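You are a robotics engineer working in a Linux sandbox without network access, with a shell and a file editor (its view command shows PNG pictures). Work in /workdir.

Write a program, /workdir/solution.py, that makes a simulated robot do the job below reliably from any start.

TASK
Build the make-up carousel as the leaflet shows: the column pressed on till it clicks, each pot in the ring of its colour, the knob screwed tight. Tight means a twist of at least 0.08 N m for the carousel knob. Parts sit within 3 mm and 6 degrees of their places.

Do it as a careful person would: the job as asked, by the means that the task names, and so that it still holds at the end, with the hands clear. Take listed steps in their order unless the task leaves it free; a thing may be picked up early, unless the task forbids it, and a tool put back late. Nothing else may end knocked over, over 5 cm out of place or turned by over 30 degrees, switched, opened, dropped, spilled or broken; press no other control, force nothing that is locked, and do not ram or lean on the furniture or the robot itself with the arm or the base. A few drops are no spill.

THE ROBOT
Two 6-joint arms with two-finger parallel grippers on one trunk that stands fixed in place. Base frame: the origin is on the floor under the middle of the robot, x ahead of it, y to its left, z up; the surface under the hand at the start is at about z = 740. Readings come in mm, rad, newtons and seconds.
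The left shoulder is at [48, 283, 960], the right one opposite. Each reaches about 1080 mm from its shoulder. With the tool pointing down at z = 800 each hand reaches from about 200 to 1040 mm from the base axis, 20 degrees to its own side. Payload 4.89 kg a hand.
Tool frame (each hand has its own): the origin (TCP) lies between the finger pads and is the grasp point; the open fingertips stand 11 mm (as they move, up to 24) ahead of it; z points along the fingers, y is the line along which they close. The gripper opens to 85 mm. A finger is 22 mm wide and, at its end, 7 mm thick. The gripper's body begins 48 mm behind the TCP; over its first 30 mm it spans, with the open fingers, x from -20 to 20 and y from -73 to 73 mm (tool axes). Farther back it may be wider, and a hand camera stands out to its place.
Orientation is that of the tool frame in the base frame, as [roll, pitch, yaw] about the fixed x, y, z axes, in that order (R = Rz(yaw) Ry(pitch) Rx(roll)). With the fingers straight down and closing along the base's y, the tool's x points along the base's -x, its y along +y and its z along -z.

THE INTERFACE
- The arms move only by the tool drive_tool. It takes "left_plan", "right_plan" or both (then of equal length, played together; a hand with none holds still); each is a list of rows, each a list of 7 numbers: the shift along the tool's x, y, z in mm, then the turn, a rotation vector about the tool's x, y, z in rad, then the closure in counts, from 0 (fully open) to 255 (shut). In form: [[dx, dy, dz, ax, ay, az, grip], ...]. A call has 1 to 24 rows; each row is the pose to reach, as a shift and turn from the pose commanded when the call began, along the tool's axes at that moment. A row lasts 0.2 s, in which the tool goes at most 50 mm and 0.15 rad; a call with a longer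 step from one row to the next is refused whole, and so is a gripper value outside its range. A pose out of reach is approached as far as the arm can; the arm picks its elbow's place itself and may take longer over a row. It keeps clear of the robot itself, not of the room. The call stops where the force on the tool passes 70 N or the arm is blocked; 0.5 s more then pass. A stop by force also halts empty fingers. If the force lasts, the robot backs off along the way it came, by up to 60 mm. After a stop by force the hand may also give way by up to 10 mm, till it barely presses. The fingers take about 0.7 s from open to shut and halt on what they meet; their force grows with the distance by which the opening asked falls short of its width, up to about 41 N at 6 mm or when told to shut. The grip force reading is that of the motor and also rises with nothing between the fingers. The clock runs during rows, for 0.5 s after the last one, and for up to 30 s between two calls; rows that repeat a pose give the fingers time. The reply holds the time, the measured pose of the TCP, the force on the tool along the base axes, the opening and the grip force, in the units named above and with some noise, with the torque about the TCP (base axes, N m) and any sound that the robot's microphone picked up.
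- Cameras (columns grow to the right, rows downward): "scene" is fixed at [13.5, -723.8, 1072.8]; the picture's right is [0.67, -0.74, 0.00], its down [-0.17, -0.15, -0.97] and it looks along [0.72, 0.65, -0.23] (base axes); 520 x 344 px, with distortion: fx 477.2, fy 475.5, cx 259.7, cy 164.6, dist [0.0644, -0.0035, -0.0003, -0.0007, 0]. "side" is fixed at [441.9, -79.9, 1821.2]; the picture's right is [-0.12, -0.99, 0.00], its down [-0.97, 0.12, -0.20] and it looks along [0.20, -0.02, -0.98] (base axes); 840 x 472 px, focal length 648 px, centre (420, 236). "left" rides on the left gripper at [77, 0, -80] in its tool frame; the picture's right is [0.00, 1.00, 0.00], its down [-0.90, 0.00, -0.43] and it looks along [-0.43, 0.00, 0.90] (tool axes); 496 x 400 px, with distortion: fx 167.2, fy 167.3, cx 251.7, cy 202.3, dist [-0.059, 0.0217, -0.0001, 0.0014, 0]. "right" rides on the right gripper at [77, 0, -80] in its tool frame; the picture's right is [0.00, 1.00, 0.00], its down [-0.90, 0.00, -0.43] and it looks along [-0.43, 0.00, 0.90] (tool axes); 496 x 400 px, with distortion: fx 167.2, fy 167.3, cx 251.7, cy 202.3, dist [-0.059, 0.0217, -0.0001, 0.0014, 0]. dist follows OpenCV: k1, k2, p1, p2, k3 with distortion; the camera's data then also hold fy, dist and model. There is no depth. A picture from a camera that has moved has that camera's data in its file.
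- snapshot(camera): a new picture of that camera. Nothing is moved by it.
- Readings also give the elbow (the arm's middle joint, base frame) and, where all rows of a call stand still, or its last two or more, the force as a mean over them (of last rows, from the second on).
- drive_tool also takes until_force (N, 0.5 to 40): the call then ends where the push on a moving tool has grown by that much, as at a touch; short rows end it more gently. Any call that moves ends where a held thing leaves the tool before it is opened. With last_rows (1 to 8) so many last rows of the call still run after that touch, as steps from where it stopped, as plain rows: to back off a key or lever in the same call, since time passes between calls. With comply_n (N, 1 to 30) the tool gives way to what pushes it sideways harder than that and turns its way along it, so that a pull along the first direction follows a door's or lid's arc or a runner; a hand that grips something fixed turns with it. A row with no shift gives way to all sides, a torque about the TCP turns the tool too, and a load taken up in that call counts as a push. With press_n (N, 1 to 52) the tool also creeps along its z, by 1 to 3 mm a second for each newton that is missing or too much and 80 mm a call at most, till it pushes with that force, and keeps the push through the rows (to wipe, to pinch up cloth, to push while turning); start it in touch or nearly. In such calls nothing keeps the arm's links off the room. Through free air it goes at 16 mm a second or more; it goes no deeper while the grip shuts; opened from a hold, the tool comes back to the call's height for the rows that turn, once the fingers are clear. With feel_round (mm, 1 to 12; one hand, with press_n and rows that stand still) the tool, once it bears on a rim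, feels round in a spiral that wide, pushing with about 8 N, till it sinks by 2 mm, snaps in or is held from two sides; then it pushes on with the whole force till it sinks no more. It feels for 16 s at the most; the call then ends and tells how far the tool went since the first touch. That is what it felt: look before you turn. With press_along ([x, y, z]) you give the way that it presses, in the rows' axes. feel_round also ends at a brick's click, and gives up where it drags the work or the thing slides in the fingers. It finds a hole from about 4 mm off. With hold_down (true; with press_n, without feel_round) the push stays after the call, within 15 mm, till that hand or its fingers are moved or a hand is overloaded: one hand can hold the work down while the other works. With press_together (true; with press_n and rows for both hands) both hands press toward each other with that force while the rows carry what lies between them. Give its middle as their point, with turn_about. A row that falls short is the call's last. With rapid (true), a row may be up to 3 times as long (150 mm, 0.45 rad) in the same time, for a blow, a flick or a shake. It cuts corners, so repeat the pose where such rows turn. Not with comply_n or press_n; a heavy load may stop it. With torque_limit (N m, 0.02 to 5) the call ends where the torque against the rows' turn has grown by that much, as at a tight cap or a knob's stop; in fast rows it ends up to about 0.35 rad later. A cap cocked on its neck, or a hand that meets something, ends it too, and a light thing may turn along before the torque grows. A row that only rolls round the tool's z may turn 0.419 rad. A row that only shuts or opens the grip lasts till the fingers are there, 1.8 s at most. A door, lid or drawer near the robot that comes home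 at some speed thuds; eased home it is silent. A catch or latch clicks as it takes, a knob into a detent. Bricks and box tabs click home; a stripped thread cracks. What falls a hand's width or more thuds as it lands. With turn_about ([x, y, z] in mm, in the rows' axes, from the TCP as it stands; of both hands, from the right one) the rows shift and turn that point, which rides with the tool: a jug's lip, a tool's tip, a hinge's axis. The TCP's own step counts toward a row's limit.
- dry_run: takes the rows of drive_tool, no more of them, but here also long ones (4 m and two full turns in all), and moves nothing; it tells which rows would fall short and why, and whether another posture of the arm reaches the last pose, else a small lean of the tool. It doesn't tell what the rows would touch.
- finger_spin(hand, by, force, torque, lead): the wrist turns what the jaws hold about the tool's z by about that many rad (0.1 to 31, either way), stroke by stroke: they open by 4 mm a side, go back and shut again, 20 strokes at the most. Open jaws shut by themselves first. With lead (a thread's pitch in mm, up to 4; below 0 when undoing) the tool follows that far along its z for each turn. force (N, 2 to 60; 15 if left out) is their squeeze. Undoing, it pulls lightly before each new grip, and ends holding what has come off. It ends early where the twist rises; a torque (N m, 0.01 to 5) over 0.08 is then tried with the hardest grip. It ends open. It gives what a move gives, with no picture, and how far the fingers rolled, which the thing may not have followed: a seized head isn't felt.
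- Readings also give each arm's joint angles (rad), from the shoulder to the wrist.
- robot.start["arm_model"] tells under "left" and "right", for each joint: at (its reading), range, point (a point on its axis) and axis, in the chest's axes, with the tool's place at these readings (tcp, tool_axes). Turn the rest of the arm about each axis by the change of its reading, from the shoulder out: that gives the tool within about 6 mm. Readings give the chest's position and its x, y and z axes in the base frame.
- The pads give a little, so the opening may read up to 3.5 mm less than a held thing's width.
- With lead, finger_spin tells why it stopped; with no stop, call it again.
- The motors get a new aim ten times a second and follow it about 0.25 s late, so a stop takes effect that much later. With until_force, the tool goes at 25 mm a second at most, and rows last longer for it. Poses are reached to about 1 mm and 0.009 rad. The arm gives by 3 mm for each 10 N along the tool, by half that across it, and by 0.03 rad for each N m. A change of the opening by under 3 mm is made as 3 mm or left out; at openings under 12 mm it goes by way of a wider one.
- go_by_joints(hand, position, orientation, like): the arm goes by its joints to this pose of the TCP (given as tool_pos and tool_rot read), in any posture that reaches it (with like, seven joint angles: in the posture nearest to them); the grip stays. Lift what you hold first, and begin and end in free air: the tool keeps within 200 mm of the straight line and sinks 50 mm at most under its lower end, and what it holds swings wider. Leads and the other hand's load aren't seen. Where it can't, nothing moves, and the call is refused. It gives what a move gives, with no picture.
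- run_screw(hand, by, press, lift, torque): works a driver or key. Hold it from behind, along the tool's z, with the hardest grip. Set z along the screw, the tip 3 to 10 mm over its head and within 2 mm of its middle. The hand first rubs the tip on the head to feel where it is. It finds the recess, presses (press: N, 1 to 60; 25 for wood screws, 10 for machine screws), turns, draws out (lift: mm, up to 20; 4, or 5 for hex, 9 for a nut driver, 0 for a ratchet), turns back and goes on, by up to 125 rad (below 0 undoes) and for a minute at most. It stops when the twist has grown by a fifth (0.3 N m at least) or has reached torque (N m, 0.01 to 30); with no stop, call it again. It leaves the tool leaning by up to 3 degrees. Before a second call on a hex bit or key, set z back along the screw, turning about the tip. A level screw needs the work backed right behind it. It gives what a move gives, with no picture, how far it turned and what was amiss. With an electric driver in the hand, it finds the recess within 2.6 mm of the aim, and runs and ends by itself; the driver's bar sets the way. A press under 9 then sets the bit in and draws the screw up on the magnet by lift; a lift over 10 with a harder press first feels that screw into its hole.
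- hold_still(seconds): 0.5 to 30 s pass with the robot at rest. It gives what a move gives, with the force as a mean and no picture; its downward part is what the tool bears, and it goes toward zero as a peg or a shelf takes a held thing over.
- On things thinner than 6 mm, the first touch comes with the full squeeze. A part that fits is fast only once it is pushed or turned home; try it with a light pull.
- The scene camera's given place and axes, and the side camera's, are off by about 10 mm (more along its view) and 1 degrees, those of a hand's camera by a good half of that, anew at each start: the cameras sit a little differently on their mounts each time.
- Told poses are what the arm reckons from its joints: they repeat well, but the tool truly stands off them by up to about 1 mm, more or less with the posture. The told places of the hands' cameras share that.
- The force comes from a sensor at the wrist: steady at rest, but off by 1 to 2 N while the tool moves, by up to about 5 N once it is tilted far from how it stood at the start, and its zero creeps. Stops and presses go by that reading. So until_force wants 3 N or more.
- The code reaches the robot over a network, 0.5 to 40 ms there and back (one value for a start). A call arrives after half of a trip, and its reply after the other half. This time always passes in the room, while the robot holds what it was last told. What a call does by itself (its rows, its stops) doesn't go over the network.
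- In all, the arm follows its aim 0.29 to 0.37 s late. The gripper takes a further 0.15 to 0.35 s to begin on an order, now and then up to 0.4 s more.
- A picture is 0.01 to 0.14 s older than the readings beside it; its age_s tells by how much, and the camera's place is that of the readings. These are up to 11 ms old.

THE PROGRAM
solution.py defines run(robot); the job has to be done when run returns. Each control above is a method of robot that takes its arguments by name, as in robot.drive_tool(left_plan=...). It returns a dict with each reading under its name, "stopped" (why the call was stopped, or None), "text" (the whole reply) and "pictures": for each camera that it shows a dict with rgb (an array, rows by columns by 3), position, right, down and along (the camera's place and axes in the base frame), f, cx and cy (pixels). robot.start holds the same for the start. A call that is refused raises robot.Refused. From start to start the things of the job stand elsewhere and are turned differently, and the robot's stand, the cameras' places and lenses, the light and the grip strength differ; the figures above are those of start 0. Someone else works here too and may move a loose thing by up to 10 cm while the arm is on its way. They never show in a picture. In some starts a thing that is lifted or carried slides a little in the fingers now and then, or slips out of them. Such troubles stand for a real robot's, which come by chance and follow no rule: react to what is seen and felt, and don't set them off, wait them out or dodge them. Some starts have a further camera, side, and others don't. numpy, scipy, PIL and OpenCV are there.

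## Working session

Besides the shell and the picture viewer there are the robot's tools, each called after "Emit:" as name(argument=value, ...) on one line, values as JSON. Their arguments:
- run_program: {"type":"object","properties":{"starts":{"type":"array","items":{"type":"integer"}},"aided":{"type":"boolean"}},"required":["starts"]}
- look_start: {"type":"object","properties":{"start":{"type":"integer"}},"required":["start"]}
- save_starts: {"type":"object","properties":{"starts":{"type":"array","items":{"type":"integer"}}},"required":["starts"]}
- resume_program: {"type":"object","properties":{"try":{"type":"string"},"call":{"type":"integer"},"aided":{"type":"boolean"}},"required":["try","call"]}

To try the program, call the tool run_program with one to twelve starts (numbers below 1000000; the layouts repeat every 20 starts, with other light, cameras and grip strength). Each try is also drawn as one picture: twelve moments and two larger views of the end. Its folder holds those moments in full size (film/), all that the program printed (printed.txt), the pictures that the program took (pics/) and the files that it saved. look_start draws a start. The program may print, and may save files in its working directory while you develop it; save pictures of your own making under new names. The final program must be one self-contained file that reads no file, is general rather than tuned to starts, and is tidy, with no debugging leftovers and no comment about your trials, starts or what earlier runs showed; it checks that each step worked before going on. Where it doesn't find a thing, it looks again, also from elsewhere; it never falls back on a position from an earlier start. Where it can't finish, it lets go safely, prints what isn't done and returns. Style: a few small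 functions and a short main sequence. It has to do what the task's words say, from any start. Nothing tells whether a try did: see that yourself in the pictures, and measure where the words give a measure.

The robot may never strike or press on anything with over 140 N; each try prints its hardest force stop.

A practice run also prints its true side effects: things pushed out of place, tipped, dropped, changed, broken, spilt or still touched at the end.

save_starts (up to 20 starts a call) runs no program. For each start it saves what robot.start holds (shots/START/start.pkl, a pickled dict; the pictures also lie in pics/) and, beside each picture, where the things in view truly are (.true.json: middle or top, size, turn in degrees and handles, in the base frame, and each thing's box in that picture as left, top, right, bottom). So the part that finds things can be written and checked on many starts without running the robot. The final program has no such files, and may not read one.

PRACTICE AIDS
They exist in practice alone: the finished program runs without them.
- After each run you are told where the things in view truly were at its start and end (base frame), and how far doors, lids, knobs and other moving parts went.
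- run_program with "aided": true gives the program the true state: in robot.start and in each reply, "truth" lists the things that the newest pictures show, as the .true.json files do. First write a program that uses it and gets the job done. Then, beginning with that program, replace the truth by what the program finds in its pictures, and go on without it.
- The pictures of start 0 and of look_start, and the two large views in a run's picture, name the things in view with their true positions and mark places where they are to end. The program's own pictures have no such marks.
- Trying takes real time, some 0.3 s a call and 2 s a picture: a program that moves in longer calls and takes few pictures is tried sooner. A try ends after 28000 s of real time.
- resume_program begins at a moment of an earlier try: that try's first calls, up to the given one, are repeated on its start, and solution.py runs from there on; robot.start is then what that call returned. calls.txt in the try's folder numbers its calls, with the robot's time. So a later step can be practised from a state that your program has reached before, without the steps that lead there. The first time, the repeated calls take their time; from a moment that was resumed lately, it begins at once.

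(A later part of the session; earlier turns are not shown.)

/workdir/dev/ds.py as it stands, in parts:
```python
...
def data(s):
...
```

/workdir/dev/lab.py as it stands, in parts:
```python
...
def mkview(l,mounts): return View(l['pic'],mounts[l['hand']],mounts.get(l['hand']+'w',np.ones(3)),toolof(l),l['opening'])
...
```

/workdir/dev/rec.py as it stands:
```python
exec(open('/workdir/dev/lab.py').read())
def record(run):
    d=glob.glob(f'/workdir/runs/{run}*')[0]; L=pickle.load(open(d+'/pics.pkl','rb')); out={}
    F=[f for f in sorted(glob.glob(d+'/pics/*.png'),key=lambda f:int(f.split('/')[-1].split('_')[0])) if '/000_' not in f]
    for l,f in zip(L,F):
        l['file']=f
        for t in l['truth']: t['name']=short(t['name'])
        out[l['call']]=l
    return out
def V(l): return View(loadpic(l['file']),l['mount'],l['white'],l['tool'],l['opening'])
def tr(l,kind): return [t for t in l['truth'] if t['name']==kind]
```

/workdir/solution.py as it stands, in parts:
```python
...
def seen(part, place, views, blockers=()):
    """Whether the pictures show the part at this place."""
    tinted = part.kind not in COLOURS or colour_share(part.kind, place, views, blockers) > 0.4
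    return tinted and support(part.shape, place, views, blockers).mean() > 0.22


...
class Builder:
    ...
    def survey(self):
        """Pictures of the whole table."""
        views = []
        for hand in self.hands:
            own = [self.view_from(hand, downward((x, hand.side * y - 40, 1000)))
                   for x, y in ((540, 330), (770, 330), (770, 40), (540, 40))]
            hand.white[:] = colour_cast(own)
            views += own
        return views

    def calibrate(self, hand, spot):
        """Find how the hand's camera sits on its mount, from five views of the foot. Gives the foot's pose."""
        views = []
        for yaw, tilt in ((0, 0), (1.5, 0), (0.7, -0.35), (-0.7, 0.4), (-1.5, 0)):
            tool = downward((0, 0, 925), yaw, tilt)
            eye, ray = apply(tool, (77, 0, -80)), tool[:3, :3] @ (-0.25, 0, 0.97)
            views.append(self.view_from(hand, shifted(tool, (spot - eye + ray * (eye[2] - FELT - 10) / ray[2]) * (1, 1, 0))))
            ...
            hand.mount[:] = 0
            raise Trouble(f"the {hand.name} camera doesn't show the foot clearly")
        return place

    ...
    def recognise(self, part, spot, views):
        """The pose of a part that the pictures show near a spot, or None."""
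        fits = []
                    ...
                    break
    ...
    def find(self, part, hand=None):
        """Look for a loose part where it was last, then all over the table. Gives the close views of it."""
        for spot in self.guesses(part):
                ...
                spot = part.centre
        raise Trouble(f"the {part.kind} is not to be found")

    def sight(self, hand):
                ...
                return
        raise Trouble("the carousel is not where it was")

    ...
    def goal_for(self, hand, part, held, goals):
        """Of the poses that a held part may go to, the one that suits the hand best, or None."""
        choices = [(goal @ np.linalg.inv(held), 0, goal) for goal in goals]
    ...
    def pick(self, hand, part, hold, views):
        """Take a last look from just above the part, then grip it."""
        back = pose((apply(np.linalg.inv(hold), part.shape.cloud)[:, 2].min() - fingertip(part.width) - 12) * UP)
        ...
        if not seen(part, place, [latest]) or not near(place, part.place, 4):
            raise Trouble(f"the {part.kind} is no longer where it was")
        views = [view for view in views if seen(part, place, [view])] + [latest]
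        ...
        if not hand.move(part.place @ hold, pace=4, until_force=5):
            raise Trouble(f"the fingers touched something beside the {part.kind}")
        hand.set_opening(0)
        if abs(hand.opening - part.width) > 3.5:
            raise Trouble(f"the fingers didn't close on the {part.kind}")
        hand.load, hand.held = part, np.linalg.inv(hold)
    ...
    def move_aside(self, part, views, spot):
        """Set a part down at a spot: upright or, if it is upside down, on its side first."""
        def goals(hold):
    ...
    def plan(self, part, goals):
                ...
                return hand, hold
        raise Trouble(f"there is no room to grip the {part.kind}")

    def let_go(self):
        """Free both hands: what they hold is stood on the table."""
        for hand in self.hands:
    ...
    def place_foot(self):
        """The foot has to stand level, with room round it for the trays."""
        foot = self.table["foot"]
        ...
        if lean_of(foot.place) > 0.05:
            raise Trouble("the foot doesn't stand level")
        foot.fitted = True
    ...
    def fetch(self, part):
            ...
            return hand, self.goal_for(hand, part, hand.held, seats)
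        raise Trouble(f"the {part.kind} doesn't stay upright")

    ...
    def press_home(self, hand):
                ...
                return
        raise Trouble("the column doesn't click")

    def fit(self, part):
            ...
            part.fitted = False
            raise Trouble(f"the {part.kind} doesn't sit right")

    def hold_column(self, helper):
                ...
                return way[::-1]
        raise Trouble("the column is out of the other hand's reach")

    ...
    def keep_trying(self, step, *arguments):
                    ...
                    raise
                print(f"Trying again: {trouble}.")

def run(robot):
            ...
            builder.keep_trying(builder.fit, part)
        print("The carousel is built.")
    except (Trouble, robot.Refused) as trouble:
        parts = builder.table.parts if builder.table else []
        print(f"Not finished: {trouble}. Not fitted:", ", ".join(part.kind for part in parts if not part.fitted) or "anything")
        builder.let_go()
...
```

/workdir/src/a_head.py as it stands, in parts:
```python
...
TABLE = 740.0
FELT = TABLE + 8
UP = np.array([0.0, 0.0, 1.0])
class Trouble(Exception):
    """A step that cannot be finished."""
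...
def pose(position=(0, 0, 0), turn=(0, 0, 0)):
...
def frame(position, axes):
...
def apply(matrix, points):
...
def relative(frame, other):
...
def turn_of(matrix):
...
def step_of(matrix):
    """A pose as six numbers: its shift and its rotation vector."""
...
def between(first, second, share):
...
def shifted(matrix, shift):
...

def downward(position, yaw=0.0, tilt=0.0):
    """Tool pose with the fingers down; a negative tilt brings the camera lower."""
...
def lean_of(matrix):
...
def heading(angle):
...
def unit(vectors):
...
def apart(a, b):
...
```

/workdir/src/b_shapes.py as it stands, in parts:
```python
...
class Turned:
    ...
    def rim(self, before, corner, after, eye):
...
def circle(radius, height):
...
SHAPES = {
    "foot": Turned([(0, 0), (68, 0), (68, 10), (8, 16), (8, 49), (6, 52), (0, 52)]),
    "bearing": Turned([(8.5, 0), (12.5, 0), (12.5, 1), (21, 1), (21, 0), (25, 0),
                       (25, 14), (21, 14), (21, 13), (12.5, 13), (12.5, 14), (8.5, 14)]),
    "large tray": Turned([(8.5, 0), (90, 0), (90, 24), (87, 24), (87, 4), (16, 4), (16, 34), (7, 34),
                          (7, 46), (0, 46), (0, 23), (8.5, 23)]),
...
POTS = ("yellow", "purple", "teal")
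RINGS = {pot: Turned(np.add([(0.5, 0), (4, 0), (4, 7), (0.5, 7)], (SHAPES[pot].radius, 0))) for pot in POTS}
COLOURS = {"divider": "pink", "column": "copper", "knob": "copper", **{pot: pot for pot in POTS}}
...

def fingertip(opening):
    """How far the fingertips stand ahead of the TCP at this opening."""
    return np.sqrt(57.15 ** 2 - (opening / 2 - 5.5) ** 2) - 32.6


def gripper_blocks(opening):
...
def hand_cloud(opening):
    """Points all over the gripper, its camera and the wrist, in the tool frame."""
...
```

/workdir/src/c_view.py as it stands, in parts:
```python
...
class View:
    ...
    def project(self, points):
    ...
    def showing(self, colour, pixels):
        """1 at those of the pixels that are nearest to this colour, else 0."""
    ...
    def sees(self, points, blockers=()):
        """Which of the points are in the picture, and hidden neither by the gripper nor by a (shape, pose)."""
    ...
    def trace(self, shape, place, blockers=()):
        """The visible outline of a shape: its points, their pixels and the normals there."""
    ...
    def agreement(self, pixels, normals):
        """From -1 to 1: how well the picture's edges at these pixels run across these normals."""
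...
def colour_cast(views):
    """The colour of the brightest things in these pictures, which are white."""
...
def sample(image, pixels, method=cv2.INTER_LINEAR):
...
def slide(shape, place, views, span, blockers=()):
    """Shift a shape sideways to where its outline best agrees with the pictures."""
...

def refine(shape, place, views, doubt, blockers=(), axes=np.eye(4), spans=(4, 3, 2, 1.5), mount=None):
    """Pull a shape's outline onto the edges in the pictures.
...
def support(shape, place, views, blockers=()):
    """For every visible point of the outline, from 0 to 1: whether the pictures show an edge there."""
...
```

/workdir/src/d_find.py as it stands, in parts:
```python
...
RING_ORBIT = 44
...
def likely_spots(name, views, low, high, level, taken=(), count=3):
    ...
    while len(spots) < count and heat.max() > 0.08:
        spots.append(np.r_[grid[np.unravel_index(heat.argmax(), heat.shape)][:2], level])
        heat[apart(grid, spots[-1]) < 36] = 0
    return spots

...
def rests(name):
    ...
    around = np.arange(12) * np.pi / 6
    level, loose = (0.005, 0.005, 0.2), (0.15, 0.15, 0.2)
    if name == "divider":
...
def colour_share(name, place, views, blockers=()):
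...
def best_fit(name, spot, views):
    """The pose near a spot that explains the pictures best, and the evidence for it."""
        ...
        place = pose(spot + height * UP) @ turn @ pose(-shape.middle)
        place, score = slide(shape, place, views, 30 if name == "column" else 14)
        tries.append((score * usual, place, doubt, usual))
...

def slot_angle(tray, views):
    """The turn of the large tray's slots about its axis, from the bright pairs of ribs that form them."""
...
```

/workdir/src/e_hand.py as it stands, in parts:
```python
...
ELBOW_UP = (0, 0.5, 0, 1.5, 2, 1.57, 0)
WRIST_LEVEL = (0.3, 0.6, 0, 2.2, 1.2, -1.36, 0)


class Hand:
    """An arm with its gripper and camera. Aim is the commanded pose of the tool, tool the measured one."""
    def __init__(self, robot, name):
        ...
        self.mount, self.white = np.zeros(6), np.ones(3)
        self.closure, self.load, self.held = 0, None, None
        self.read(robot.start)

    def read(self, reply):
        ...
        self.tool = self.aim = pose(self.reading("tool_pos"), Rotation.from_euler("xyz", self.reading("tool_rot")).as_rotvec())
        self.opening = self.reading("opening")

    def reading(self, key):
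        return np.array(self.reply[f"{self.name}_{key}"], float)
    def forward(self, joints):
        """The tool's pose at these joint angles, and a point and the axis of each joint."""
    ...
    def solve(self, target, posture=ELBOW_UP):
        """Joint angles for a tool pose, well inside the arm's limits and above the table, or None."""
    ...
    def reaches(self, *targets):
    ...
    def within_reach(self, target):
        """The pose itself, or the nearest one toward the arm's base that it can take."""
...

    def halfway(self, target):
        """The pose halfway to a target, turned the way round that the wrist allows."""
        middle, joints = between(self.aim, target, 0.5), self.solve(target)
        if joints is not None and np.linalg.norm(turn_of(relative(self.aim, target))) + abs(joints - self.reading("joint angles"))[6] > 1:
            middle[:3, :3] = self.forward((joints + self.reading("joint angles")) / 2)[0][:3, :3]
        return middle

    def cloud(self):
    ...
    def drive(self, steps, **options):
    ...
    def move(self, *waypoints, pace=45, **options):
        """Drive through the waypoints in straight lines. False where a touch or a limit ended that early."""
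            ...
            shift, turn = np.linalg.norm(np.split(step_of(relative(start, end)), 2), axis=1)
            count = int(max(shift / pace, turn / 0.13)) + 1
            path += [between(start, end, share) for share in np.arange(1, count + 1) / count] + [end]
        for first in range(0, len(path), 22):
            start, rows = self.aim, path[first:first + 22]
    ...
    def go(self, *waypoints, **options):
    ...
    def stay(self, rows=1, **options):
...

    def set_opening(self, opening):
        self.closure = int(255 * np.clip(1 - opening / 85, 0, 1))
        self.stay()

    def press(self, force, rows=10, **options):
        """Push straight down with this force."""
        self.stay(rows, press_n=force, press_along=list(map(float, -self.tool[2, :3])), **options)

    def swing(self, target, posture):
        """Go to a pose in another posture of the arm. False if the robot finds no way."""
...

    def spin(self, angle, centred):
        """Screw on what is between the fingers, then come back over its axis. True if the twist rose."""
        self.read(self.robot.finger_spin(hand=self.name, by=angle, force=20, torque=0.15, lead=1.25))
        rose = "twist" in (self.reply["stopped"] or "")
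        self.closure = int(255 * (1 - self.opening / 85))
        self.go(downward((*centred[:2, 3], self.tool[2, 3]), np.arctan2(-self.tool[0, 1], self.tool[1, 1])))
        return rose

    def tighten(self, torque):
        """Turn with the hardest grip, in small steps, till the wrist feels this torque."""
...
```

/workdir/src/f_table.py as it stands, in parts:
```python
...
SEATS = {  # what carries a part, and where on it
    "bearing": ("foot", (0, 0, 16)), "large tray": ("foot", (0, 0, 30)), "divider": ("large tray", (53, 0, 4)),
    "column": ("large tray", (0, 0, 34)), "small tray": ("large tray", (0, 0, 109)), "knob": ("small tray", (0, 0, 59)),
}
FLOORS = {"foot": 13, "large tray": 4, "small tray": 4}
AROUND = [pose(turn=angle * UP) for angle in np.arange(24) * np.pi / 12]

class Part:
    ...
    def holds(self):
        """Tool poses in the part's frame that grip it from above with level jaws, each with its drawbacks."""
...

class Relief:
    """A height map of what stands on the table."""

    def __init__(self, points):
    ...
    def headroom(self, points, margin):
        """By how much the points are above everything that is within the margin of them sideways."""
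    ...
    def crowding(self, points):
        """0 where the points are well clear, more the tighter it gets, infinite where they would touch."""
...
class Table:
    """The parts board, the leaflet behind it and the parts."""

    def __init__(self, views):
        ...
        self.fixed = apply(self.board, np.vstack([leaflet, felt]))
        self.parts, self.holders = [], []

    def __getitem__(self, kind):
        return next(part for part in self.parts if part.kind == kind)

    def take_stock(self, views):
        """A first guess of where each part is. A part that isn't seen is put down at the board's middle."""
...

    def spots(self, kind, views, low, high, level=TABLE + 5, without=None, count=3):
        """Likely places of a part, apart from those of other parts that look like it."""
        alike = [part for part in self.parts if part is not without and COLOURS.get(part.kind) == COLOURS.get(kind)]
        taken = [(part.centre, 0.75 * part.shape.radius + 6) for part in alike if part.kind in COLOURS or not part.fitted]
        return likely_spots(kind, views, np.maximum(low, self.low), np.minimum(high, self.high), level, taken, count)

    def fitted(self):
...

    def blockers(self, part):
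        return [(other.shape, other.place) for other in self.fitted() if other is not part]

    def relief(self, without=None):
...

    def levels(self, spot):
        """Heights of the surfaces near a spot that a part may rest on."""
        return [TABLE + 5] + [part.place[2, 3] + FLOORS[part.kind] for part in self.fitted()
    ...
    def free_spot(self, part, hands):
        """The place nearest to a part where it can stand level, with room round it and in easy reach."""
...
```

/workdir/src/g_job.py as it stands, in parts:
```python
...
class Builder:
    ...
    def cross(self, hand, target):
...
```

```bash
cd /workdir; cp -r src /tmp/src_017; python3 - <<'EOF'
import re
def sub(f, a, b, n=1):
    s=open(f).read(); assert a in s, (f,a); open(f,'w').write(s.replace(a,b,n))
d='src/d_find.py'
sub(d,'''        spots.append(np.r_[grid[np.unravel_index(heat.argmax(), heat.shape)][:2], level])
''','''        patches = cv2.connectedComponents(np.uint8(heat > 0.6 * heat.max()))[1]
        spots.append(np.r_[grid[patches == patches.flat[heat.argmax()]][:, :2].mean(0), level])
''')
sub(d,'''        heat[apart(grid, spots[-1]) < 36] = 0
''','''        heat[(apart(grid, spots[-1]) < 36) | (heat == heat.max())] = 0
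''')
sub(d,'''30 if name == "column" else 14)''','''{"column": 30, "divider": 24}.get(name, 14))''')
sub(d,'''    level, loose = (0.005, 0.005, 0.2), (0.15, 0.15, 0.2)''','''    level, loose = (0, 0, 0), (0.15, 0.15, 0.2)''')
s=open(d).read(); s=s[:s.index('def slot_angle')]+'''def slot_angle(tray, views, blockers):
    """How far the large tray's slots are turned, from the bright pairs of ribs and the dividers in them."""
    angles = np.radians(np.arange(-45, 45, 0.25))
    out = heading(angles[:, None] + np.arange(4) * np.pi / 2)[:, :, None]
    across = np.cross(UP, out)
    ribs = apply(tray, [out * np.r_[20:29:2, 78:85][:, None] + 24 * UP + side * across for side in (-4.5, 0, 4.5)])
    edges = apply(tray, [out * np.r_[30:81:10][:, None] + 50 * UP + side * across for side in (-1.5, 1.5)])
    score = 0
    for view in views:
        left, gap, right = np.log(sample(view.image, view.project(ribs)).sum(-1) + 30)
        score += ((np.minimum(left, right) - gap).clip(-0.2, 0.2) * view.sees(ribs, blockers).all(0)).sum((1, 2))
        score += 0.05 * (view.showing("pink", view.project(edges)) * view.sees(edges, blockers)).sum((0, 2, 3))
    return angles[score.argmax()]


def ring_angles(tray, views):
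    """In which direction from the small tray's axis the ring of each colour lies, a third of a turn apart."""
    angles = np.radians(np.arange(360))
    shares = {}
    for pot in POTS:
        circles = apply(tray, RING_ORBIT * heading(angles)[:, None] + circle(SHAPES[pot].radius + 2, 9))
        shares[pot] = sum((view.showing(pot, view.project(circles)) * view.sees(circles)).mean(1) for view in views)
    _, first, thirds = max((sum(shares[pot][(first + third) % 360] for pot, third in zip(POTS, thirds)), first, thirds)
                           for first in range(360) for thirds in ((0, 120, 240), (0, 240, 120)))
    return {pot: np.radians(first + third) for pot, third in zip(POTS, thirds)}
'''
open(d,'w').write(s)

c='src/c_view.py'
sub(c,'''def refine(''','''def swivel(axis, pieces, views, blockers):
    """The turn about an axis at which some round (shape, pose) pieces best agree with the pictures."""
    angles = np.arange(-0.35, 0.35, 0.005)
    total = np.zeros(len(angles))
    for view, (shape, place) in itertools.product(views, pieces):
        points, _, normals = view.trace(shape, place, [blocker for blocker in blockers if blocker[1] is not place])
        shifts = np.array([(turned(axis, angle) @ place - place)[:3, 3] for angle in angles])
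        total += view.agreement(view.project(apply(place, points) + shifts[:, None]), normals).sum(1)
    return angles[total.argmax()]


def refine(''')
sub('src/a_head.py','''def downward(''','''def turned(axis, angle):
    """The motion that turns things about a pose's z axis."""
    return axis @ pose(turn=angle * UP) @ np.linalg.inv(axis)


def downward(''')
sub('src/b_shapes.py','}\n\n\n\ndef fingertip','}\n\n\ndef fingertip')

e='src/e_hand.py'
sub(e,'''    def halfway(self, target):
        """The pose halfway to a target, turned the way round that the wrist allows."""
        middle, joints = between(self.aim, target, 0.5), self.solve(target)
        if joints is not None and np.linalg.norm(turn_of(relative(self.aim, target))) + abs(joints - self.reading("joint angles"))[6] > 1:
            middle[:3, :3] = self.forward((joints + self.reading("joint angles")) / 2)[0][:3, :3]
        return middle
''','''    def route(self, target):
        """The poses from here to a target; a wide turn gets one halfway, to go round as the wrist allows."""
        middle, here, there = between(self.aim, target, 0.5), self.reading("joint angles"), self.solve(target)
        if there is None or abs(there - here)[6] < 2:
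            return [self.aim, target]
        middle[:3, :3] = self.forward((here + there) / 2)[0][:3, :3]
        return [self.aim, middle, target]
''')
sub(e,'''            count = int(max(shift / pace, turn / 0.13)) + 1
            path += [between(start, end, share) for share in np.arange(1, count + 1) / count] + [end]
''','''            count = int(max(shift / pace, turn / 0.13) + 0.998)
            path += [between(start, end, min(row / count, 1)) for row in range(1, count + 2) if count]
''')
sub(e,'''    def set_opening(self, opening):
        self.closure = int(255 * np.clip(1 - opening / 85, 0, 1))
        self.stay()

    def press(self, force, rows=10, **options):
        """Push straight down with this force."""
        self.stay(rows, press_n=force, press_along=list(map(float, -self.tool[2, :3])), **options)
''','''    def set_opening(self, opening, wait=True):
        self.closure = int(255 * np.clip(1 - opening / 85, 0, 1))
        if wait:
            self.stay()

    def press(self, force, **options):
        """Push straight down with this force, then ease off."""
        self.stay(10, press_n=force, press_along=list(map(float, -self.tool[2, :3])), **options)
        load = self.reading("contact_force")[2]
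        if load > 5:
            self.drive([np.r_[0.3 * load * self.tool[2, :3], 0, 0, 0]] * 3)
''')
sub(e,'''        self.closure, self.load, self.held = 0, None, None
''','''        self.closure, self.load, self.held, self.clicked = 0, None, None, False
''')
sub(e,'''        self.opening = self.reading("opening")
''','''        self.opening = self.reading("opening")
        self.clicked |= any(line.startswith("heard") and "snap" in line for line in reply.get("text", "").splitlines())
''')
sub(e,'''    def spin(self, angle, centred):
        """Screw on what is between the fingers, then come back over its axis. True if the twist rose."""
        self.read(self.robot.finger_spin(hand=self.name, by=angle, force=20, torque=0.15, lead=1.25))
        rose = "twist" in (self.reply["stopped"] or "")
        self.closure = int(255 * (1 - self.opening / 85))
        self.go(downward((*centred[:2, 3], self.tool[2, 3]), np.arctan2(-self.tool[0, 1], self.tool[1, 1])))
        return rose
''','''    def spin(self, angle):
        """Screw on what is between the fingers, then open and come back to the same point. True if the twist rose."""
        start = self.aim[:3, 3]
        self.read(self.robot.finger_spin(hand=self.name, by=angle, force=20, torque=0.15, lead=PITCH))
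        rose = "twist" in (self.reply["stopped"] or "")
        self.set_opening(self.opening, wait=False)
        self.go(downward(start, np.arctan2(-self.tool[0, 1], self.tool[1, 1])))
        return rose
''')
sub(e,'''WRIST_LEVEL = (0.3, 0.6, 0, 2.2, 1.2, -1.36, 0)
''','''WRIST_LEVEL = (0.3, 0.6, 0, 2.2, 1.2, -1.36, 0)
PITCH = 1.25
''')
EOF
cat dev/ds.py; cat dev/t_site.py; ls dev; python3 -c "
import pickle; s=pickle.load(open('/workdir/shots/0/start.pkl','rb')); print(s.keys()); print(repr(s.get('text'))[:300])"
```

```text
import json,glob,pickle,numpy as np
from PIL import Image
RUNS={int(d.split('start')[1]):d for d in glob.glob('/workdir/runs/01[45]_start*')}
def short(n): return n.replace('carousel ','').replace(' brush pot','').replace('tray divider','divider').replace('bearing ring','bearing')
def loadpic(f):
    d=json.load(open(f[:-4]+'.json')); d['rgb']=np.array(Image.open(f).convert('RGB')); return d
def data(s):
    d=RUNS[s]; L=json.load(open(d+'/log.json')); F=[f for f in sorted(glob.glob(d+'/pics/*.png')) if '/000_' not in f]
    for l,f in zip(L,F):
        l['pic']=loadpic(f); l['file']=f; l['tag']=short(l['tag'])
        for t in l['truth']: t['name']=short(t['name'])
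    return L
exec(open('/workdir/dev/lab.py').read())
from lay import layout
class R: start=pickle.load(open('shots/0/start.pkl','rb'))
H=[Hand(R,n) for n in ('left','right')]
for s in range(20):
    L=layout(s); col=[t for k,t in L.items() if k[0]=='column'][0]; b=[t for k,t in L.items() if k[0]=='parts board']
    bc=b[0]['centre'] if b else (783,-168); by=np.radians((b[0]['yaw']+45)%90-45) if b else 0
    find_board=lambda v:(pose((*bc[:2],TABLE),by*UP),np.array([160,360.]))
    T=Table(None); T.parts=[Part(k[0],truepose(t)) for k,t in L.items() if k[0] in SHAPES]; T.holders=[p.centre for p in T.parts if p.kind in('divider','column')]
    f=T['foot']; sp=T.free_spot(f,H)
    g=sorted((round(float(apart(p.centre,sp))),p.kind) for p in T.parts if p is not f)[:3]
    ok=[]
    for h in H:
      o=[]
      for skew in (-0.6,-0.3,0,0.3,0.6):
        d=(sp-h.base)*(1,1,0); d=heading(np.arctan2(d[1],d[0])-h.side*skew)
        lv=frame(sp+110*UP-10*d,[UP,np.cross(d,UP),d]); q=[h.solve(x,WRIST_LEVEL) for x in (lv,shifted(lv,-125*d),shifted(lv,-150*d+60*UP))]
        o.append(int(all(x is not None for x in q)))
      ok.append(o)
    print(s,f.centre[:2],'->',sp,'moved',round(float(apart(sp,f.centre))),'inside',round(T.inside_board(sp)),[round(float(apart(sp,h.base))) for h in H],g,ok)
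base0.py
build.sh
cal0.npy
cal1.py
crops.py
data
dbg.py
ds.py
geo.py
kin.py
lab.py
lay.py
mont.py
ov1.py
rec.py
t_best.py
t_cal.py
t_cal2.py
t_col.py
t_find.py
t_fit.py
t_ring.py
t_site.py
t_table.py
t_white.py
dict_keys(['stopped', 'text', 'time_s', 'left_tool_pos', 'left_tool_rot', 'left_contact_force', 'left_wrist_torque', 'left_opening', 'left_grip_force', 'left_joint angles', 'left_elbow', 'right_tool_pos', 'right_tool_rot', 'right_contact_force', 'right_wrist_torque', 'right_opening', 'right_grip_force', 'right_joint angles', 'right_elbow', 'chest position', 'chest axes', 'pictures', 'arm_model'])
'time_s: 0.0\nleft_tool_pos: [586.1, 238.8, 1004.7]\nleft_tool_rot: [3.142, 0.0, 3.142]\nleft_contact_force: [0.0, 0.0, 0.0]\nleft_wrist_torque: [0.0, 0.0, 0.0]\nleft_opening: 85.1\nleft_grip_force: 0.2\nleft_joint angles: [0.089, 0.168, 0.0, 1.747, 1.915, 1.571, 0.089]\nleft_elbow: [130.0, 407.1, 1
```

```bash
cd /workdir; python3 - <<'EOF'
def sub(f, a, b, n=1):
    s=open(f).read(); assert a in s, (f,a); open(f,'w').write(s.replace(a,b,n))
sub('src/e_hand.py','''abs(there - here)[6] < 2:''','''abs(there - here)[6] + np.linalg.norm(turn_of(relative(self.aim, target))) < 2.5:''')
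f='src/f_table.py'
sub(f,'''"small tray": ("large tray", (0, 0, 109)), "knob": ("small tray", (0, 0, 59)),
}''','''"small tray": ("large tray", (0, 0, 109)), "knob": ("small tray", (0, 0, 59)),
    **{pot: ("small tray", (RING_ORBIT, 0, 4)) for pot in POTS},
}
THREAD = 8''')
sub(f,'''        self.parts, self.holders = [], []

    def __getitem__''','''        self.parts, self.rings = [], {}
        for kind in SHAPES:
            count = 4 if kind == "divider" else 1
            spots = self.spots(kind, views, self.low, self.high, count=count) + [self.board[:3, 3]] * count
            self.parts += [Part(kind, pose((*spot[:2], FELT))) for spot in spots[:count]]
        self.holders = [part.centre for part in self.parts if part.kind in ("divider", "column")]

    def __getitem__''')
s=open(f).read(); a=s.index('    def take_stock'); b=s.index('    def spots(')
open(f,'w').write(s[:a]+s[b:])
sub(f,'''    """The parts board, the leaflet behind it and the parts."""''','''    """The parts board, the leaflet behind it and the parts, at first as far views show them."""''')
sub(f,'''    def spots(self, kind, views, low, high, level=TABLE + 5, without=None, count=3):
        """Likely places of a part, apart from those of other parts that look like it."""
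        alike = [part for part in self.parts if part is not without and COLOURS.get(part.kind) == COLOURS.get(kind)]
        taken = [(part.centre, 0.75 * part.shape.radius + 6) for part in alike if part.kind in COLOURS or not part.fitted]
''','''    def spots(self, kind, views, low, high, level=TABLE + 5, count=3):
        """Likely places of a part, apart from those of other parts that look like it."""
        taken = [(part.centre, 0.75 * part.shape.radius + 6) for part in self.parts if COLOURS.get(part.kind) == COLOURS.get(kind)
                 and (part.fitted and kind in COLOURS or not part.fitted and part.kind != kind)]
''')
sub(f,'''    def blockers(self, part):
        return [(other.shape, other.place) for other in self.fitted() if other is not part]
''','''    def blockers(self, part=None):
        return [(other.shape, other.place) for other in self.fitted() if other is not part]

    def relocate(self, part, place):
        """Note where a loose part was found; loose parts of one kind may stand in for each other."""
        twin = min((other for other in self.parts if other.kind == part.kind and not other.fitted),
                   key=lambda other: apart(other.centre, place[:3, 3]))
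        twin.place, part.place = part.place, place

    def move_carousel(self, motion):
        for part in self.fitted():
            part.place = motion @ part.place

    def seats(self, part):
        """The poses in which a part is in its place."""
        carrier, offset = SEATS[part.kind]
        base = self[carrier].place
        if part.kind == "divider":
            slots = [base @ yaw @ pose(offset) for yaw in AROUND[::6]]
            slot = next(slot for slot in slots if all(apart(slot[:3, 3], other.centre) > 20 for other in self.fitted()))
            return [slot, slot @ AROUND[12]]
        return [base @ pose(turn=self.rings.get(part.kind, 0) * UP) @ pose(offset) @ yaw for yaw in AROUND]

    def follow_turn(self, views, load=()):
        """The trays turn freely: see how far they have. Gives that motion."""
        deck, blockers, angle = self.deck(), self.blockers() + list(load), 0
        if deck.kind == "large tray":
            angle = slot_angle(deck.place, views, list(load))
        if deck.kind == "small tray":
            pieces = [(RINGS[pot], self.seats(self[pot])[0]) for pot in POTS]
            pieces += [(part.shape, part.place) for part in self.fitted() if part.kind in POTS]
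            angle = swivel(deck.place, pieces, views, blockers)
        motion = turned(deck.place, angle)
        self.move_carousel(motion)
        return motion

    def read_rings(self, views):
        """Tell the small tray's rings by their colours, and turn its frame along with them."""
        tray = self["small tray"]
        angles = ring_angles(tray.place, views)
        self.move_carousel(turned(tray.place, angles["teal"]))
        self.rings = {pot: angle - angles["teal"] for pot, angle in angles.items()}
''')
sub(f,'''    def levels(self, spot):
        """Heights of the surfaces near a spot that a part may rest on."""''','''    def levels(self, spot):
        """Heights of the surfaces near a spot that a loose part may rest on."""''')
EOF
cat > src/g_job.py <<'EOF'


# ---------------------------------------------------------------- the job

def seen(part, place, views, blockers=()):
    """Whether the pictures show the part at this place."""
    tinted = part.kind not in COLOURS or colour_share(part.kind, place, views, blockers) > 0.4
    return tinted and support(part.shape, place, views, blockers).mean() > 0.22


def near(place, seat, shift=3.5, turn=0.1):
    off = step_of(relative(seat, place))
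    return np.linalg.norm(off[:3]) < shift and np.linalg.norm(off[3:5]) < turn


def settled(part, place, views):
    """A loose part's pose, using that one which stands upright on the table or the felt has a known height."""
    ground = min((TABLE, FELT), key=lambda height: abs(height - place[2, 3]))
    if lean_of(place) < min(0.06, 2 / part.shape.radius) and abs(ground - place[2, 3]) < 3:
        upright = pose((*place[:2, 3], ground), turn_of(place) * UP)
        return refine(part.shape, upright, views, (3, 3, 0, 0, 0, 0.1), spans=(2, 1.5))
    return refine(part.shape, place, views, (3, 3, 1, 0.05, 0.05, 0.05), spans=(2, 1.5))


class Builder:
    def __init__(self, robot):
        self.robot = robot
        self.hands = [Hand(robot, "left"), Hand(robot, "right")]
        self.table = self.sighted_by = None

    # ------------------------------------------------------------ moving

    def other(self, hand):
        return self.hands[hand is self.hands[0]]

    def travel(self, hand, target):
        """Bring a hand to a pose, with the other one out of its way."""
        other = self.other(hand)
        if apart(other.aim[:3, 3], other.home[:3, 3]) > 20:
            self.cross(other, other.home)
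        self.cross(hand, target)

    def cross(self, hand, target):
        """Go up, across and down, clear of everything on the table."""
        corners = hand.route(target)
        height = max(hand.aim[2, 3], target[2, 3])
        if self.table:
            relief, cloud = self.table.relief(hand.load), hand.cloud()
            for (start, end), share in itertools.product(zip(corners, corners[1:]), np.linspace(0, 1, 17)):
                tool = between(start, end, share)
                height = max(height, tool[2, 3] + 15 - relief.headroom(apply(tool, cloud), 36 if hand.load else 60))
        hand.go(*[hand.within_reach(shifted(corner, (height - corner[2, 3]) * UP)) for corner in corners], target)

    def ranked(self, hand, choices, cloud, relief):
        """Of (tool pose, cost, tag) choices, the tags of those with room and in reach, best first."""
        costs = [cost + relief.crowding(apply(tool, cloud)) + np.linalg.norm(turn_of(relative(hand.home, tool)))
                 for tool, cost, _ in choices]
        for index in np.argsort(costs):
            tool, _, tag = choices[index]
            if costs[index] < np.inf and hand.reaches(tool, shifted(tool, 70 * UP)):
                yield tag

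    def hands_for(self, spot):
        return sorted(self.hands, key=lambda hand: apart(hand.base, spot) - 30 * (hand is self.sighted_by))

    # ------------------------------------------------------------ looking

    def view_from(self, hand, tool):
        if self.table:
            tool = shifted(tool, max(0, 25 - self.table.relief(hand.load).headroom(apply(tool, hand.cloud()), 24)) * UP)
        self.travel(hand, hand.within_reach(tool))
        return hand.view()

    def look_round(self, hand, spot, height=915):
        hand.set_opening(85, wait=False)
        return [self.view_from(hand, downward((spot[0] + dx, spot[1] + dy, height)))
                for dx, dy in ((-20, -70 * hand.side), (110, 0), (-20, 70 * hand.side))]

    def survey(self):
        """Pictures of the whole table."""
        views = []
        for hand in self.hands:
            own = [self.view_from(hand, downward((x, hand.side * y - 40, 1000)))
                   for x, y in ((540, 330), (770, 330), (770, 40), (540, 40))]
            hand.white[:] = colour_cast(own)
            views += own
        return views

    def calibrate(self, hand, spot):
        """Find how the hand's camera sits on its mount, from views of the foot from all sides."""
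        views = self.look_round(hand, spot, 890)
        for yaw, tilt in ((1.5, 0), (0.7, -0.35), (0, 0), (-0.7, 0.4), (-1.5, 0)):
            tool = downward((0, 0, 925), yaw, tilt)
            eye, ray = apply(tool, (77, 0, -80)), tool[:3, :3] @ (-0.25, 0, 0.97)
            views.append(self.view_from(hand, shifted(tool, (spot - eye + ray * (eye[2] - FELT - 10) / ray[2]) * (1, 1, 0))))
        shape, hand.mount[:] = SHAPES["foot"], 0
        place = refine(shape, pose(spot), views, (20, 20, 5, 0.05, 0.05, 0), spans=(14, 12, 8, 5, 3, 2, 1.5), mount=hand.mount)
        if min(support(shape, place, [view]).mean() for view in views) < 0.35:
            hand.mount[:] = 0
            raise Trouble(f"the {hand.name} camera doesn't show the foot clearly")

    def get_ready(self):
        """Find the board and the parts, and calibrate the cameras."""
        views = self.survey()
        self.table = Table(views)
        for hand in self.hands[::-1]:
            self.calibrate(hand, self.table["foot"].place[:3, 3])
        self.table = Table(views)

    def recognise(self, part, spot, views):
        """The pose of a part that the pictures show near a spot, or None."""
        fits = []
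        searches = [self.table.spots(part.kind, views, spot[:2] - 140, spot[:2] + 140, level) for level in self.table.levels(spot)]
        for guesses in searches + [[part.place[:3, 3]]] * (part.place[2, 3] > FELT + 10):
            for guess in sorted(guesses, key=lambda guess: apart(guess, spot) * (part.kind == "divider")):
                place, evidence = best_fit(part.kind, guess, views)
                if seen(part, place, views):
                    fits.append((evidence, place))
                    break
        return max(fits, key=lambda fit: fit[0])[1] if fits else None

    def guesses(self, part):
        yield from (part.centre, part.centre)
        yield from self.table.spots(part.kind, self.survey(), self.table.low, self.table.high)
        if self.table.fitted():
            yield self.table.deck().centre

    def find(self, part):
        """Look for a loose part where it was last, then all over the table. Gives the close views of it."""
        for spot in self.guesses(part):
            for _ in range(3):
                views = self.look_round(self.hands_for(spot)[0], spot, max(915, spot[2] + 70))
                place = self.recognise(part, spot, views)
                if place is None:
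                    break
                self.table.relocate(part, settled(part, place, views))
                if apart(part.centre, spot) < 35:
                    return views
                spot = part.centre
        raise Trouble(f"the {part.kind} is not to be found")

    def sight(self, hand):
        """Measure with this hand's camera where the carousel stands and how it is turned. Gives the views."""
        deck, self.sighted_by = self.table.deck(), None
        top = max(part.place[2, 3] + part.shape.height for part in self.table.fitted())
        for _ in range(3):
            views = self.look_round(hand, deck.centre, max(880, top + 45))
            blockers = self.table.blockers(deck)
            place, _ = slide(deck.shape, deck.place, views, 8, blockers)
            place[2, 3] = deck.place[2, 3]
            place = refine(deck.shape, place, views, (4, 4, 0, 0, 0, 0), blockers)
            if all(seen(deck, place, [view], blockers) for view in views):
                self.table.move_carousel(pose(place[:3, 3] - deck.place[:3, 3]))
                if deck.kind == "small tray":
                    self.table.read_rings(views)
                self.table.follow_turn(views)
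                self.sighted_by = hand
                return views
            for spot in self.table.spots(deck.kind, views, place[:2, 3] - 150, place[:2, 3] + 150, place[2, 3], 1):
                self.table.move_carousel(pose(spot - deck.place[:3, 3]))
        raise Trouble("the carousel is not where it was")

    # ------------------------------------------------------------ picking up and putting down

    def goal_for(self, hand, part, held, goals):
        """Of the poses that a held part may go to, the one that suits the hand best, or None."""
        choices = [(goal @ np.linalg.inv(held), 0, goal) for goal in goals]
        choices = [choice for choice in choices if lean_of(choice[0]) > np.pi - 1.15]
        return next(self.ranked(hand, choices, hand_cloud(part.width + 12), self.table.relief(part)), None)

    def plan(self, part, goals):
        """A hand and a hold with which it can both take the part and bring it to one of its goals(hold)."""
        choices = [(part.place @ hold, cost, hold) for hold, cost in part.holds()]
        for hand in self.hands_for(part.centre):
            for hold in self.ranked(hand, choices, hand_cloud(part.width + 18), self.table.relief(part)):
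                if self.goal_for(hand, part, np.linalg.inv(hold), goals(hold)) is not None:
                    return hand, hold
        raise Trouble(f"there is no room to grip the {part.kind}")

    def pick(self, hand, part, hold, views):
        """Take a last look from just above the part, then grip it."""
        back = pose((apply(np.linalg.inv(hold), part.shape.cloud)[:, 2].min() - fingertip(part.width) - 12) * UP)
        hand.set_opening(part.width + 18, wait=False)
        self.travel(hand, part.place @ hold @ back)
        latest = hand.view()
        place = refine(part.shape, part.place, [latest], (3, 3, 0, 0, 0, 0.02))
        if not seen(part, place, [latest]) or not near(place, part.place, 4):
            raise Trouble(f"the {part.kind} is no longer where it was")
        part.place = settled(part, place, [view for view in views if seen(part, place, [view])] + [latest])
        hand.go(part.place @ hold @ back)
        if not hand.move(part.place @ hold, pace=4, until_force=5):
            raise Trouble(f"the fingers touched something beside the {part.kind}")
        hand.set_opening(0)
        if abs(hand.opening - part.width) > 3.5:
            raise Trouble(f"the fingers didn't close on the {part.kind}")
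        hand.load, hand.held, hand.clicked = part, np.linalg.inv(hold), False

    def check_hold(self, hand, view):
        """See whether the held part has slid in the fingers, and allow for that."""
        shape, expected = hand.load.shape, hand.tool @ hand.held
        place = refine(shape, expected, [view], (3, 0, 3, 0, 0.05, 0), axes=hand.tool, spans=(5, 3, 2, 1.5))
        if not near(place, expected, 3, 0.06):
            hand.held = relative(hand.tool, place)

    def carry(self, hand, goal):
        """Bring the held part over a goal. Gives the view from there."""
        part = hand.load
        rise = max(25, 10 - self.table.relief(part).headroom(apply(goal, part.shape.cloud), 9))
        self.travel(hand, shifted(goal, rise * UP) @ np.linalg.inv(hand.held))
        view = hand.view()
        self.check_hold(hand, view)
        return view

    def lower(self, hand, goal):
        """Let the held part down to a goal till it touches. Gives how far above the goal that is."""
        target = goal @ np.linalg.inv(hand.held)
        hand.go(shifted(target, (hand.aim - target)[2, 3] * UP))
        hand.move(shifted(target, -8 * UP), pace=3, until_force=4)
        return (hand.tool - target)[2, 3]

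    def release(self, hand):
        part, hand.load = hand.load, None
        hand.set_opening(part.width + 12)
        hand.go(hand.within_reach(shifted(hand.aim, (part.shape.height - part.waist + 45) * UP)))

    def put_down(self, hand, goals):
        goal = self.goal_for(hand, hand.load, hand.held, goals)
        goal = goals[0] if goal is None else goal
        self.carry(hand, goal)
        self.lower(hand, goal)
        hand.load.place = hand.tool @ hand.held
        self.release(hand)

    def move_aside(self, part, views, spot):
        """Set a part down at a spot: upright or, if it is upside down, on its side first."""
        hand, hold = self.plan(part, lambda hold: part.rests_at(spot, hold))
        goals = part.rests_at(spot, hold)
        self.pick(hand, part, hold, views)
        self.put_down(hand, goals)

    def let_go(self):
        """Free both hands: what they hold is stood on the table."""
        for hand in self.hands:
            part = hand.load
            if part:
                part.place = hand.tool @ hand.held
                self.put_down(hand, part.rests_at(self.table.free_spot(part, [hand]), np.linalg.inv(hand.held)))
            elif hand.closure == 255:
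                hand.set_opening(hand.opening + 14)

    # ------------------------------------------------------------ the leaflet's steps

    def place_foot(self):
        """The foot has to stand level, with room round it for the trays."""
        foot = self.table["foot"]
        views = self.find(foot)
        spot = self.table.free_spot(foot, self.hands)
        if apart(spot, foot.centre) > 1 or lean_of(foot.place) > 0.01:
            self.move_aside(foot, views, spot)
            self.find(foot)
        if lean_of(foot.place) > 0.01:
            raise Trouble("the foot doesn't stand level")
        foot.fitted = True

    def fetch(self, part):
        """Pick a part up, standing it upright first where need be. Gives the hand."""
        for _ in range(4):
            if self.sighted_by is not self.hands_for(part.centre)[0]:
                self.sight(self.hands_for(part.centre)[0])
            views = self.find(part)
            if lean_of(part.place) > 0.5:
                self.move_aside(part, views, self.table.free_spot(part, self.hands_for(part.centre)[:1]))
                continue
            hand, hold = self.plan(part, lambda hold: self.table.seats(part))
            self.pick(hand, part, hold, views)
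            return hand
        raise Trouble(f"the {part.kind} doesn't stay upright")

    def insert(self, hand):
        """Let the held part down into its seat, feeling for the way in if it bears on a rim. Gives the seat."""
        part = hand.load
        seat = self.goal_for(hand, part, hand.held, self.table.seats(part))
        view = self.carry(hand, seat)
        if part.kind in ("divider", *POTS):
            seat = self.table.follow_turn([view], [(part.shape, hand.tool @ hand.held)]) @ seat
        gap, slack = self.lower(hand, seat), 5 if part.kind == "column" else 3
        if gap > slack:
            hand.press(10, feel_round=4)
            hand.move(shifted(hand.aim, -(gap + 5) * UP), pace=3, until_force=4)
            gap = (hand.tool @ hand.held - seat)[2, 3]
        if not -5 < gap < slack:
            self.sighted_by = None
            raise Trouble(f"the {part.kind} doesn't go into its place")
        return seat

    def press_home(self, hand):
        for force in (20, 30, 40, 52):
            if not hand.clicked:
                hand.press(force)
        if not hand.clicked:
            raise Trouble("the column doesn't click")

    def check_seat(self, part, hand):
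        """Look whether a fitted part sits where it should."""
        views, blockers = self.sight(hand), self.table.blockers(part)
        place = refine(part.shape, part.place, views, (3, 3, 2, 0.05, 0.05, 0.05), blockers)
        return near(place, part.place) and seen(part, place, views, blockers)

    def fit(self, part):
        hand = self.hands_for(part.centre)[0]
        if not part.fitted:
            hand = self.fetch(part)
            part.place = self.insert(hand)
            if part.kind == "column":
                self.press_home(hand)
            if part.kind == "knob":
                hand.spin(2 * np.pi)
                part.place = shifted(part.place, -PITCH * UP)
            part.fitted = True
            self.release(hand)
        if not self.check_seat(part, hand) and part.kind != "column":
            part.fitted = False
            raise Trouble(f"the {part.kind} doesn't sit right")

    def approach_column(self, helper):
        """Swing a hand level, beside the carousel. Gives its way in to the column between the trays."""
        middle = self.table["column"].place[:3, 3] + 46 * UP
        self.cross(helper, helper.home)
        for skew in (0.15, 0.35, 0.6, 0):
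            toward = unit((middle - helper.base) * (1, 1, 0)) @ pose(turn=-helper.side * skew * UP)[:3, :3]
            grip = frame(middle - 10 * toward, [UP, np.cross(toward, UP), toward])
            way = [shifted(grip, 140 * UP - 150 * toward), shifted(grip, -115 * toward), grip]
            if all(helper.solve(tool, WRIST_LEVEL) is not None for tool in way) and helper.swing(way[0], WRIST_LEVEL):
                return way
        raise Trouble("the column is out of the other hand's reach")

    def screw_tight(self):
        """One hand holds the column, which would turn along, while the other turns the knob till it is tight."""
        knob = self.table["knob"]
        hand = self.sighted_by or self.hands[0]
        helper = self.other(hand)
        knob.place = shifted(self.table.seats(knob)[0], -THREAD * UP)
        grip = downward(knob.place[:3, 3] + (knob.waist - knob.bite + fingertip(knob.width)) * UP)
        self.sight(helper)
        way = self.approach_column(helper)
        try:
            helper.set_opening(50, wait=False)
            helper.go(way[1])
            helper.go(way[2], pace=5, until_force=6)
            helper.set_opening(0)
            hand.set_opening(knob.width + 16, wait=False)
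            self.cross(hand, shifted(grip, 40 * UP))
            hand.go(grip, pace=4, until_force=5)
            tight = any(hand.spin(10) for _ in range(7)) and hand.tighten(0.2)
        finally:
            hand.set_opening(knob.width + 16)
            self.cross(hand, hand.home)
            helper.set_opening(50)
            helper.move(way[1], way[0])
            helper.swing(helper.home, ELBOW_UP)
        if not (tight and self.check_seat(knob, hand)):
            raise Trouble("the knob is not screwed tight")

    def keep_trying(self, step, *arguments):
        for attempt in range(5):
            try:
                self.let_go()
                return step(*arguments)
            except (Trouble, self.robot.Refused) as trouble:
                if attempt == 4:
                    raise
                print(f"Trying again: {trouble}.")


def run(robot):
    builder = Builder(robot)
    try:
        builder.keep_trying(builder.get_ready)
        builder.keep_trying(builder.place_foot)
        for part in builder.table.parts[1:]:
            builder.keep_trying(builder.fit, part)
        builder.keep_trying(builder.screw_tight)
        print("The carousel is built.")
    except (Trouble, robot.Refused) as trouble:
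        parts = builder.table.parts if builder.table else []
        print(f"Not finished: {trouble}. Not fitted:", ", ".join(part.kind for part in parts if not part.fitted) or "anything")
        builder.let_go()
    for hand in builder.hands:
        builder.cross(hand, hand.home)
EOF
python3 - <<'EOF'
def sub(f, a, b, n=1):
    s=open(f).read(); assert a in s, (f,a); open(f,'w').write(s.replace(a,b,n))
sub('/workdir/src/f_table.py','''

class Relief:''','''
    def rests_at(self, spot, hold):
        """Poses on the table at a spot: upright or, for a part that is upside down, lying after a quarter turn."""
        turns = [pose()] if lean_of(self.place) < 2.2 else [pose(turn=sign * np.pi / 2 * hold[:3, 1]) for sign in (-1, 1)]
        lying = [shifted(turn, -apply(turn, self.shape.middle) * (1, 1, 0) - apply(turn, self.shape.cloud)[:, 2].min() * UP)
                 for turn in turns]
        return [pose(spot) @ yaw @ rest for rest in lying for yaw in AROUND]


class Relief:''')
EOF
cat dev/t_table.py
```

```text
exec(open('/workdir/dev/lab.py').read())
M=pickle.load(open('dev/data/mounts.pkl','rb')); ims=[]
for s in sorted(RUNS):
    L=data(s); ls=[l for l in L if l['tag']=='survey']; vs=[mkview(l,M[s]) for l in ls]
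    B,half=find_board(vs)
    g=floor_grid((-500,-800),(500,800),0); g=apply(B,g)
    im=np.dstack([overlay_views(vs,g,lambda v,p:sample(v.image[...,c].copy(),p)) for c in range(3)])
    w=overlay_views(vs,g,lambda v,p:np.ones(p.shape[:2]))
    im=np.uint8(np.clip(255*(im/255/np.maximum(w,1e-3)[...,None])**0.7,0,255))[::-1,::-1].copy()
    for x in (-400,): cv2.line(im,(0,int((500-x)/3)),(533,int((500-x)/3)),(0,255,0),1)
    for y in (-500,500): cv2.line(im,(int((800-y)/3),0),(int((800-y)/3),333),(0,255,0),1)
    ims.append(im)
sheet(ims,3,'v.png')
```

```bash
cd /workdir; cat > dev/t_stock.py <<'EOF'
exec(open('/workdir/dev/rec.py').read())
M=pickle.load(open('dev/data/mounts.pkl','rb'))
def rep(tag,vs,truth):
    t0=time.time(); T=Table(vs); out=[]
    for p in T.parts:
        tt=[t for t in truth if t['name']==p.kind]
        out.append('%s %.0f'%(p.kind[:5],min(apart(t['centre'],p.centre) for t in tt)) if tt else p.kind+'?')
    D=[t for t in truth if t['name']=='divider']
    print(tag,out,'cover %.0f'%max(min(apart(t['centre'],p.centre) for p in T.parts if p.kind=='divider') for t in D),'%.1fs'%(time.time()-t0))
R=record('017'); ls=[R[k] for k in sorted(R)][:8]
rep('017',[V(l) for l in ls],sum((l['truth'] for l in ls),[]))
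for s in sorted(RUNS):
    L=data(s); ls=[l for l in L if l['tag']=='survey']
    for m in (M[s],{**M[s],'left':np.zeros(6),'right':np.zeros(6)}):
        vs=[mkview(l,m) for l in ls]
        rep(s,vs,sum((l['truth'] for l in ls),[]))
EOF
python3 dev/t_stock.py
```

```text
017 ['foot 667', 'beari 608', 'large 396', 'divid 5', 'divid 580', 'divid 580', 'divid 580', 'colum 4', 'small 1003', 'yello 1020', 'purpl 748', 'teal 840', 'knob 4'] cover 149 6.7s
1 ['foot 1', 'beari 2', 'large 3', 'divid 0', 'divid 2', 'divid 1', 'divid 0', 'colum 2', 'small 2', 'yello 2', 'purpl 4', 'teal 2', 'knob 5'] cover 2 6.5s
1 ['foot 4', 'beari 5', 'large 2', 'divid 5', 'divid 4', 'divid 7', 'divid 4', 'colum 6', 'small 3', 'yello 2', 'purpl 3', 'teal 3', 'knob 6'] cover 7 6.4s
2 ['foot 1', 'beari 1', 'large 3', 'divid 2', 'divid 3', 'divid 4', 'divid 4', 'colum 2', 'small 2', 'yello 3', 'purpl 2', 'teal 0', 'knob 3'] cover 4 6.4s
2 ['foot 2', 'beari 1', 'large 2', 'divid 3', 'divid 5', 'divid 5', 'divid 5', 'colum 4', 'small 5', 'yello 3', 'purpl 2', 'teal 2', 'knob 2'] cover 5 6.2s
3 ['foot 1', 'beari 2', 'large 1', 'divid 3', 'divid 2', 'divid 2', 'divid 2', 'colum 1', 'small 2', 'yello 6', 'purpl 1', 'teal 4', 'knob 2'] cover 3 6.6s
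3 ['foot 6', 'beari 6', 'large 6', 'divid 6', 'divid 6', 'divid 5', 'divid 6', 'colum 5', 'small 8', 'yello 13', 'purpl 7', 'teal 12', 'knob 7'] cover 6 5.5s
4 ['foot 1', 'beari 1', 'large 2', 'divid 4', 'divid 3', 'divid 7', 'divid 6', 'colum 135', 'small 1', 'yello 2', 'purpl 2', 'teal 3', 'knob 9'] cover 7 5.6s
4 ['foot 6', 'beari 4', 'large 4', 'divid 8', 'divid 7', 'divid 9', 'divid 10', 'colum 133', 'small 9', 'yello 12', 'purpl 8', 'teal 10', 'knob 12'] cover 10 5.1s
5 ['foot 1', 'beari 1', 'large 2', 'divid 2', 'divid 2', 'divid 2', 'divid 2', 'colum 2', 'small 3', 'yello 5', 'purpl 1', 'teal 2', 'knob 5'] cover 2 4.4s
5 ['foot 6', 'beari 7', 'large 4', 'divid 6', 'divid 4', 'divid 6', 'divid 4', 'colum 141', 'small 4', 'yello 9', 'purpl 6', 'teal 6', 'knob 19'] cover 6 4.4s
6 ['foot 1', 'beari 0', 'large 1', 'divid 1', 'divid 2', 'divid 1', 'divid 3', 'colum 3', 'small 3', 'yello 7', 'purpl 2', 'teal 2', 'knob 3'] cover 3 4.3s
6 ['foot 2', 'beari 2', 'large 4', 'divid 0', 'divid 0', 'divid 3', 'divid 1', 'colum 4', 'small 2', 'yello 2', 'purpl 3', 'teal 1', 'knob 4'] cover 3 4.4s
7 ['foot 0', 'beari 0', 'large 3', 'divid 2', 'divid 1', 'divid 1', 'divid 2', 'colum 8', 'small 1', 'yello 3', 'purpl 1', 'teal 2', 'knob 2'] cover 2 5.7s
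7 ['foot 1', 'beari 3', 'large 4', 'divid 3', 'divid 3', 'divid 4', 'divid 1', 'colum 1', 'small 6', 'yello 4', 'purpl 1', 'teal 5', 'knob 7'] cover 4 5.4s
8 ['foot 2', 'beari 1', 'large 2', 'divid 1', 'divid 1', 'divid 1', 'divid 0', 'colum 3', 'small 2', 'yello 4', 'purpl 3', 'teal 1', 'knob 4'] cover 1 5.5s
8 ['foot 4', 'beari 5', 'large 9', 'divid 5', 'divid 4', 'divid 7', 'divid 5', 'colum 4', 'small 1', 'yello 1', 'purpl 6', 'teal 4', 'knob 16'] cover 7 5.6s
11 ['foot 1', 'beari 3', 'large 2', 'divid 2', 'divid 3', 'divid 4', 'divid 3', 'colum 3', 'small 1', 'yello 7', 'purpl 4', 'teal 2', 'knob 4'] cover 4 5.8s
11 ['foot 1', 'beari 1', 'large 5', 'divid 1', 'divid 2', 'divid 1', 'divid 2', 'colum 2', 'small 6', 'yello 5', 'purpl 7', 'teal 5', 'knob 2'] cover 2 5.8s
13 ['foot 1', 'beari 1', 'large 2', 'divid 1', 'divid 2', 'divid 1', 'divid 1', 'colum 187', 'small 1', 'yello 2', 'purpl 1', 'teal 2', 'knob 9'] cover 2 5.8s
13 ['foot 5', 'beari 4', 'large 2', 'divid 7', 'divid 5', 'divid 6', 'divid 5', 'colum 186', 'small 9', 'yello 12', 'purpl 7', 'teal 8', 'knob 8'] cover 7 5.7s
16 ['foot 1', 'beari 2', 'large 1', 'divid 3', 'divid 2', 'divid 6', 'divid 4', 'colum 5', 'small 1', 'yello 3', 'purpl 7', 'teal 1', 'knob 2'] cover 6 5.7s
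16 ['foot 4', 'beari 3', 'large 5', 'divid 5', 'divid 5', 'divid 7', 'divid 6', 'colum 9', 'small 6', 'yello 6', 'purpl 8', 'teal 6', 'knob 4'] cover 7 5.7s
17 ['foot 1', 'beari 2', 'large 1', 'divid 2', 'divid 3', 'divid 4', 'divid 4', 'colum 5', 'small 1', 'yello 3', 'purpl 1', 'teal 2', 'knob 4'] cover 4 5.6s
17 ['foot 3', 'beari 2', 'large 5', 'divid 7', 'divid 5', 'divid 7', 'divid 5', 'colum 6', 'small 3', 'yello 3', 'purpl 2', 'teal 1', 'knob 6'] cover 7 5.7s
```

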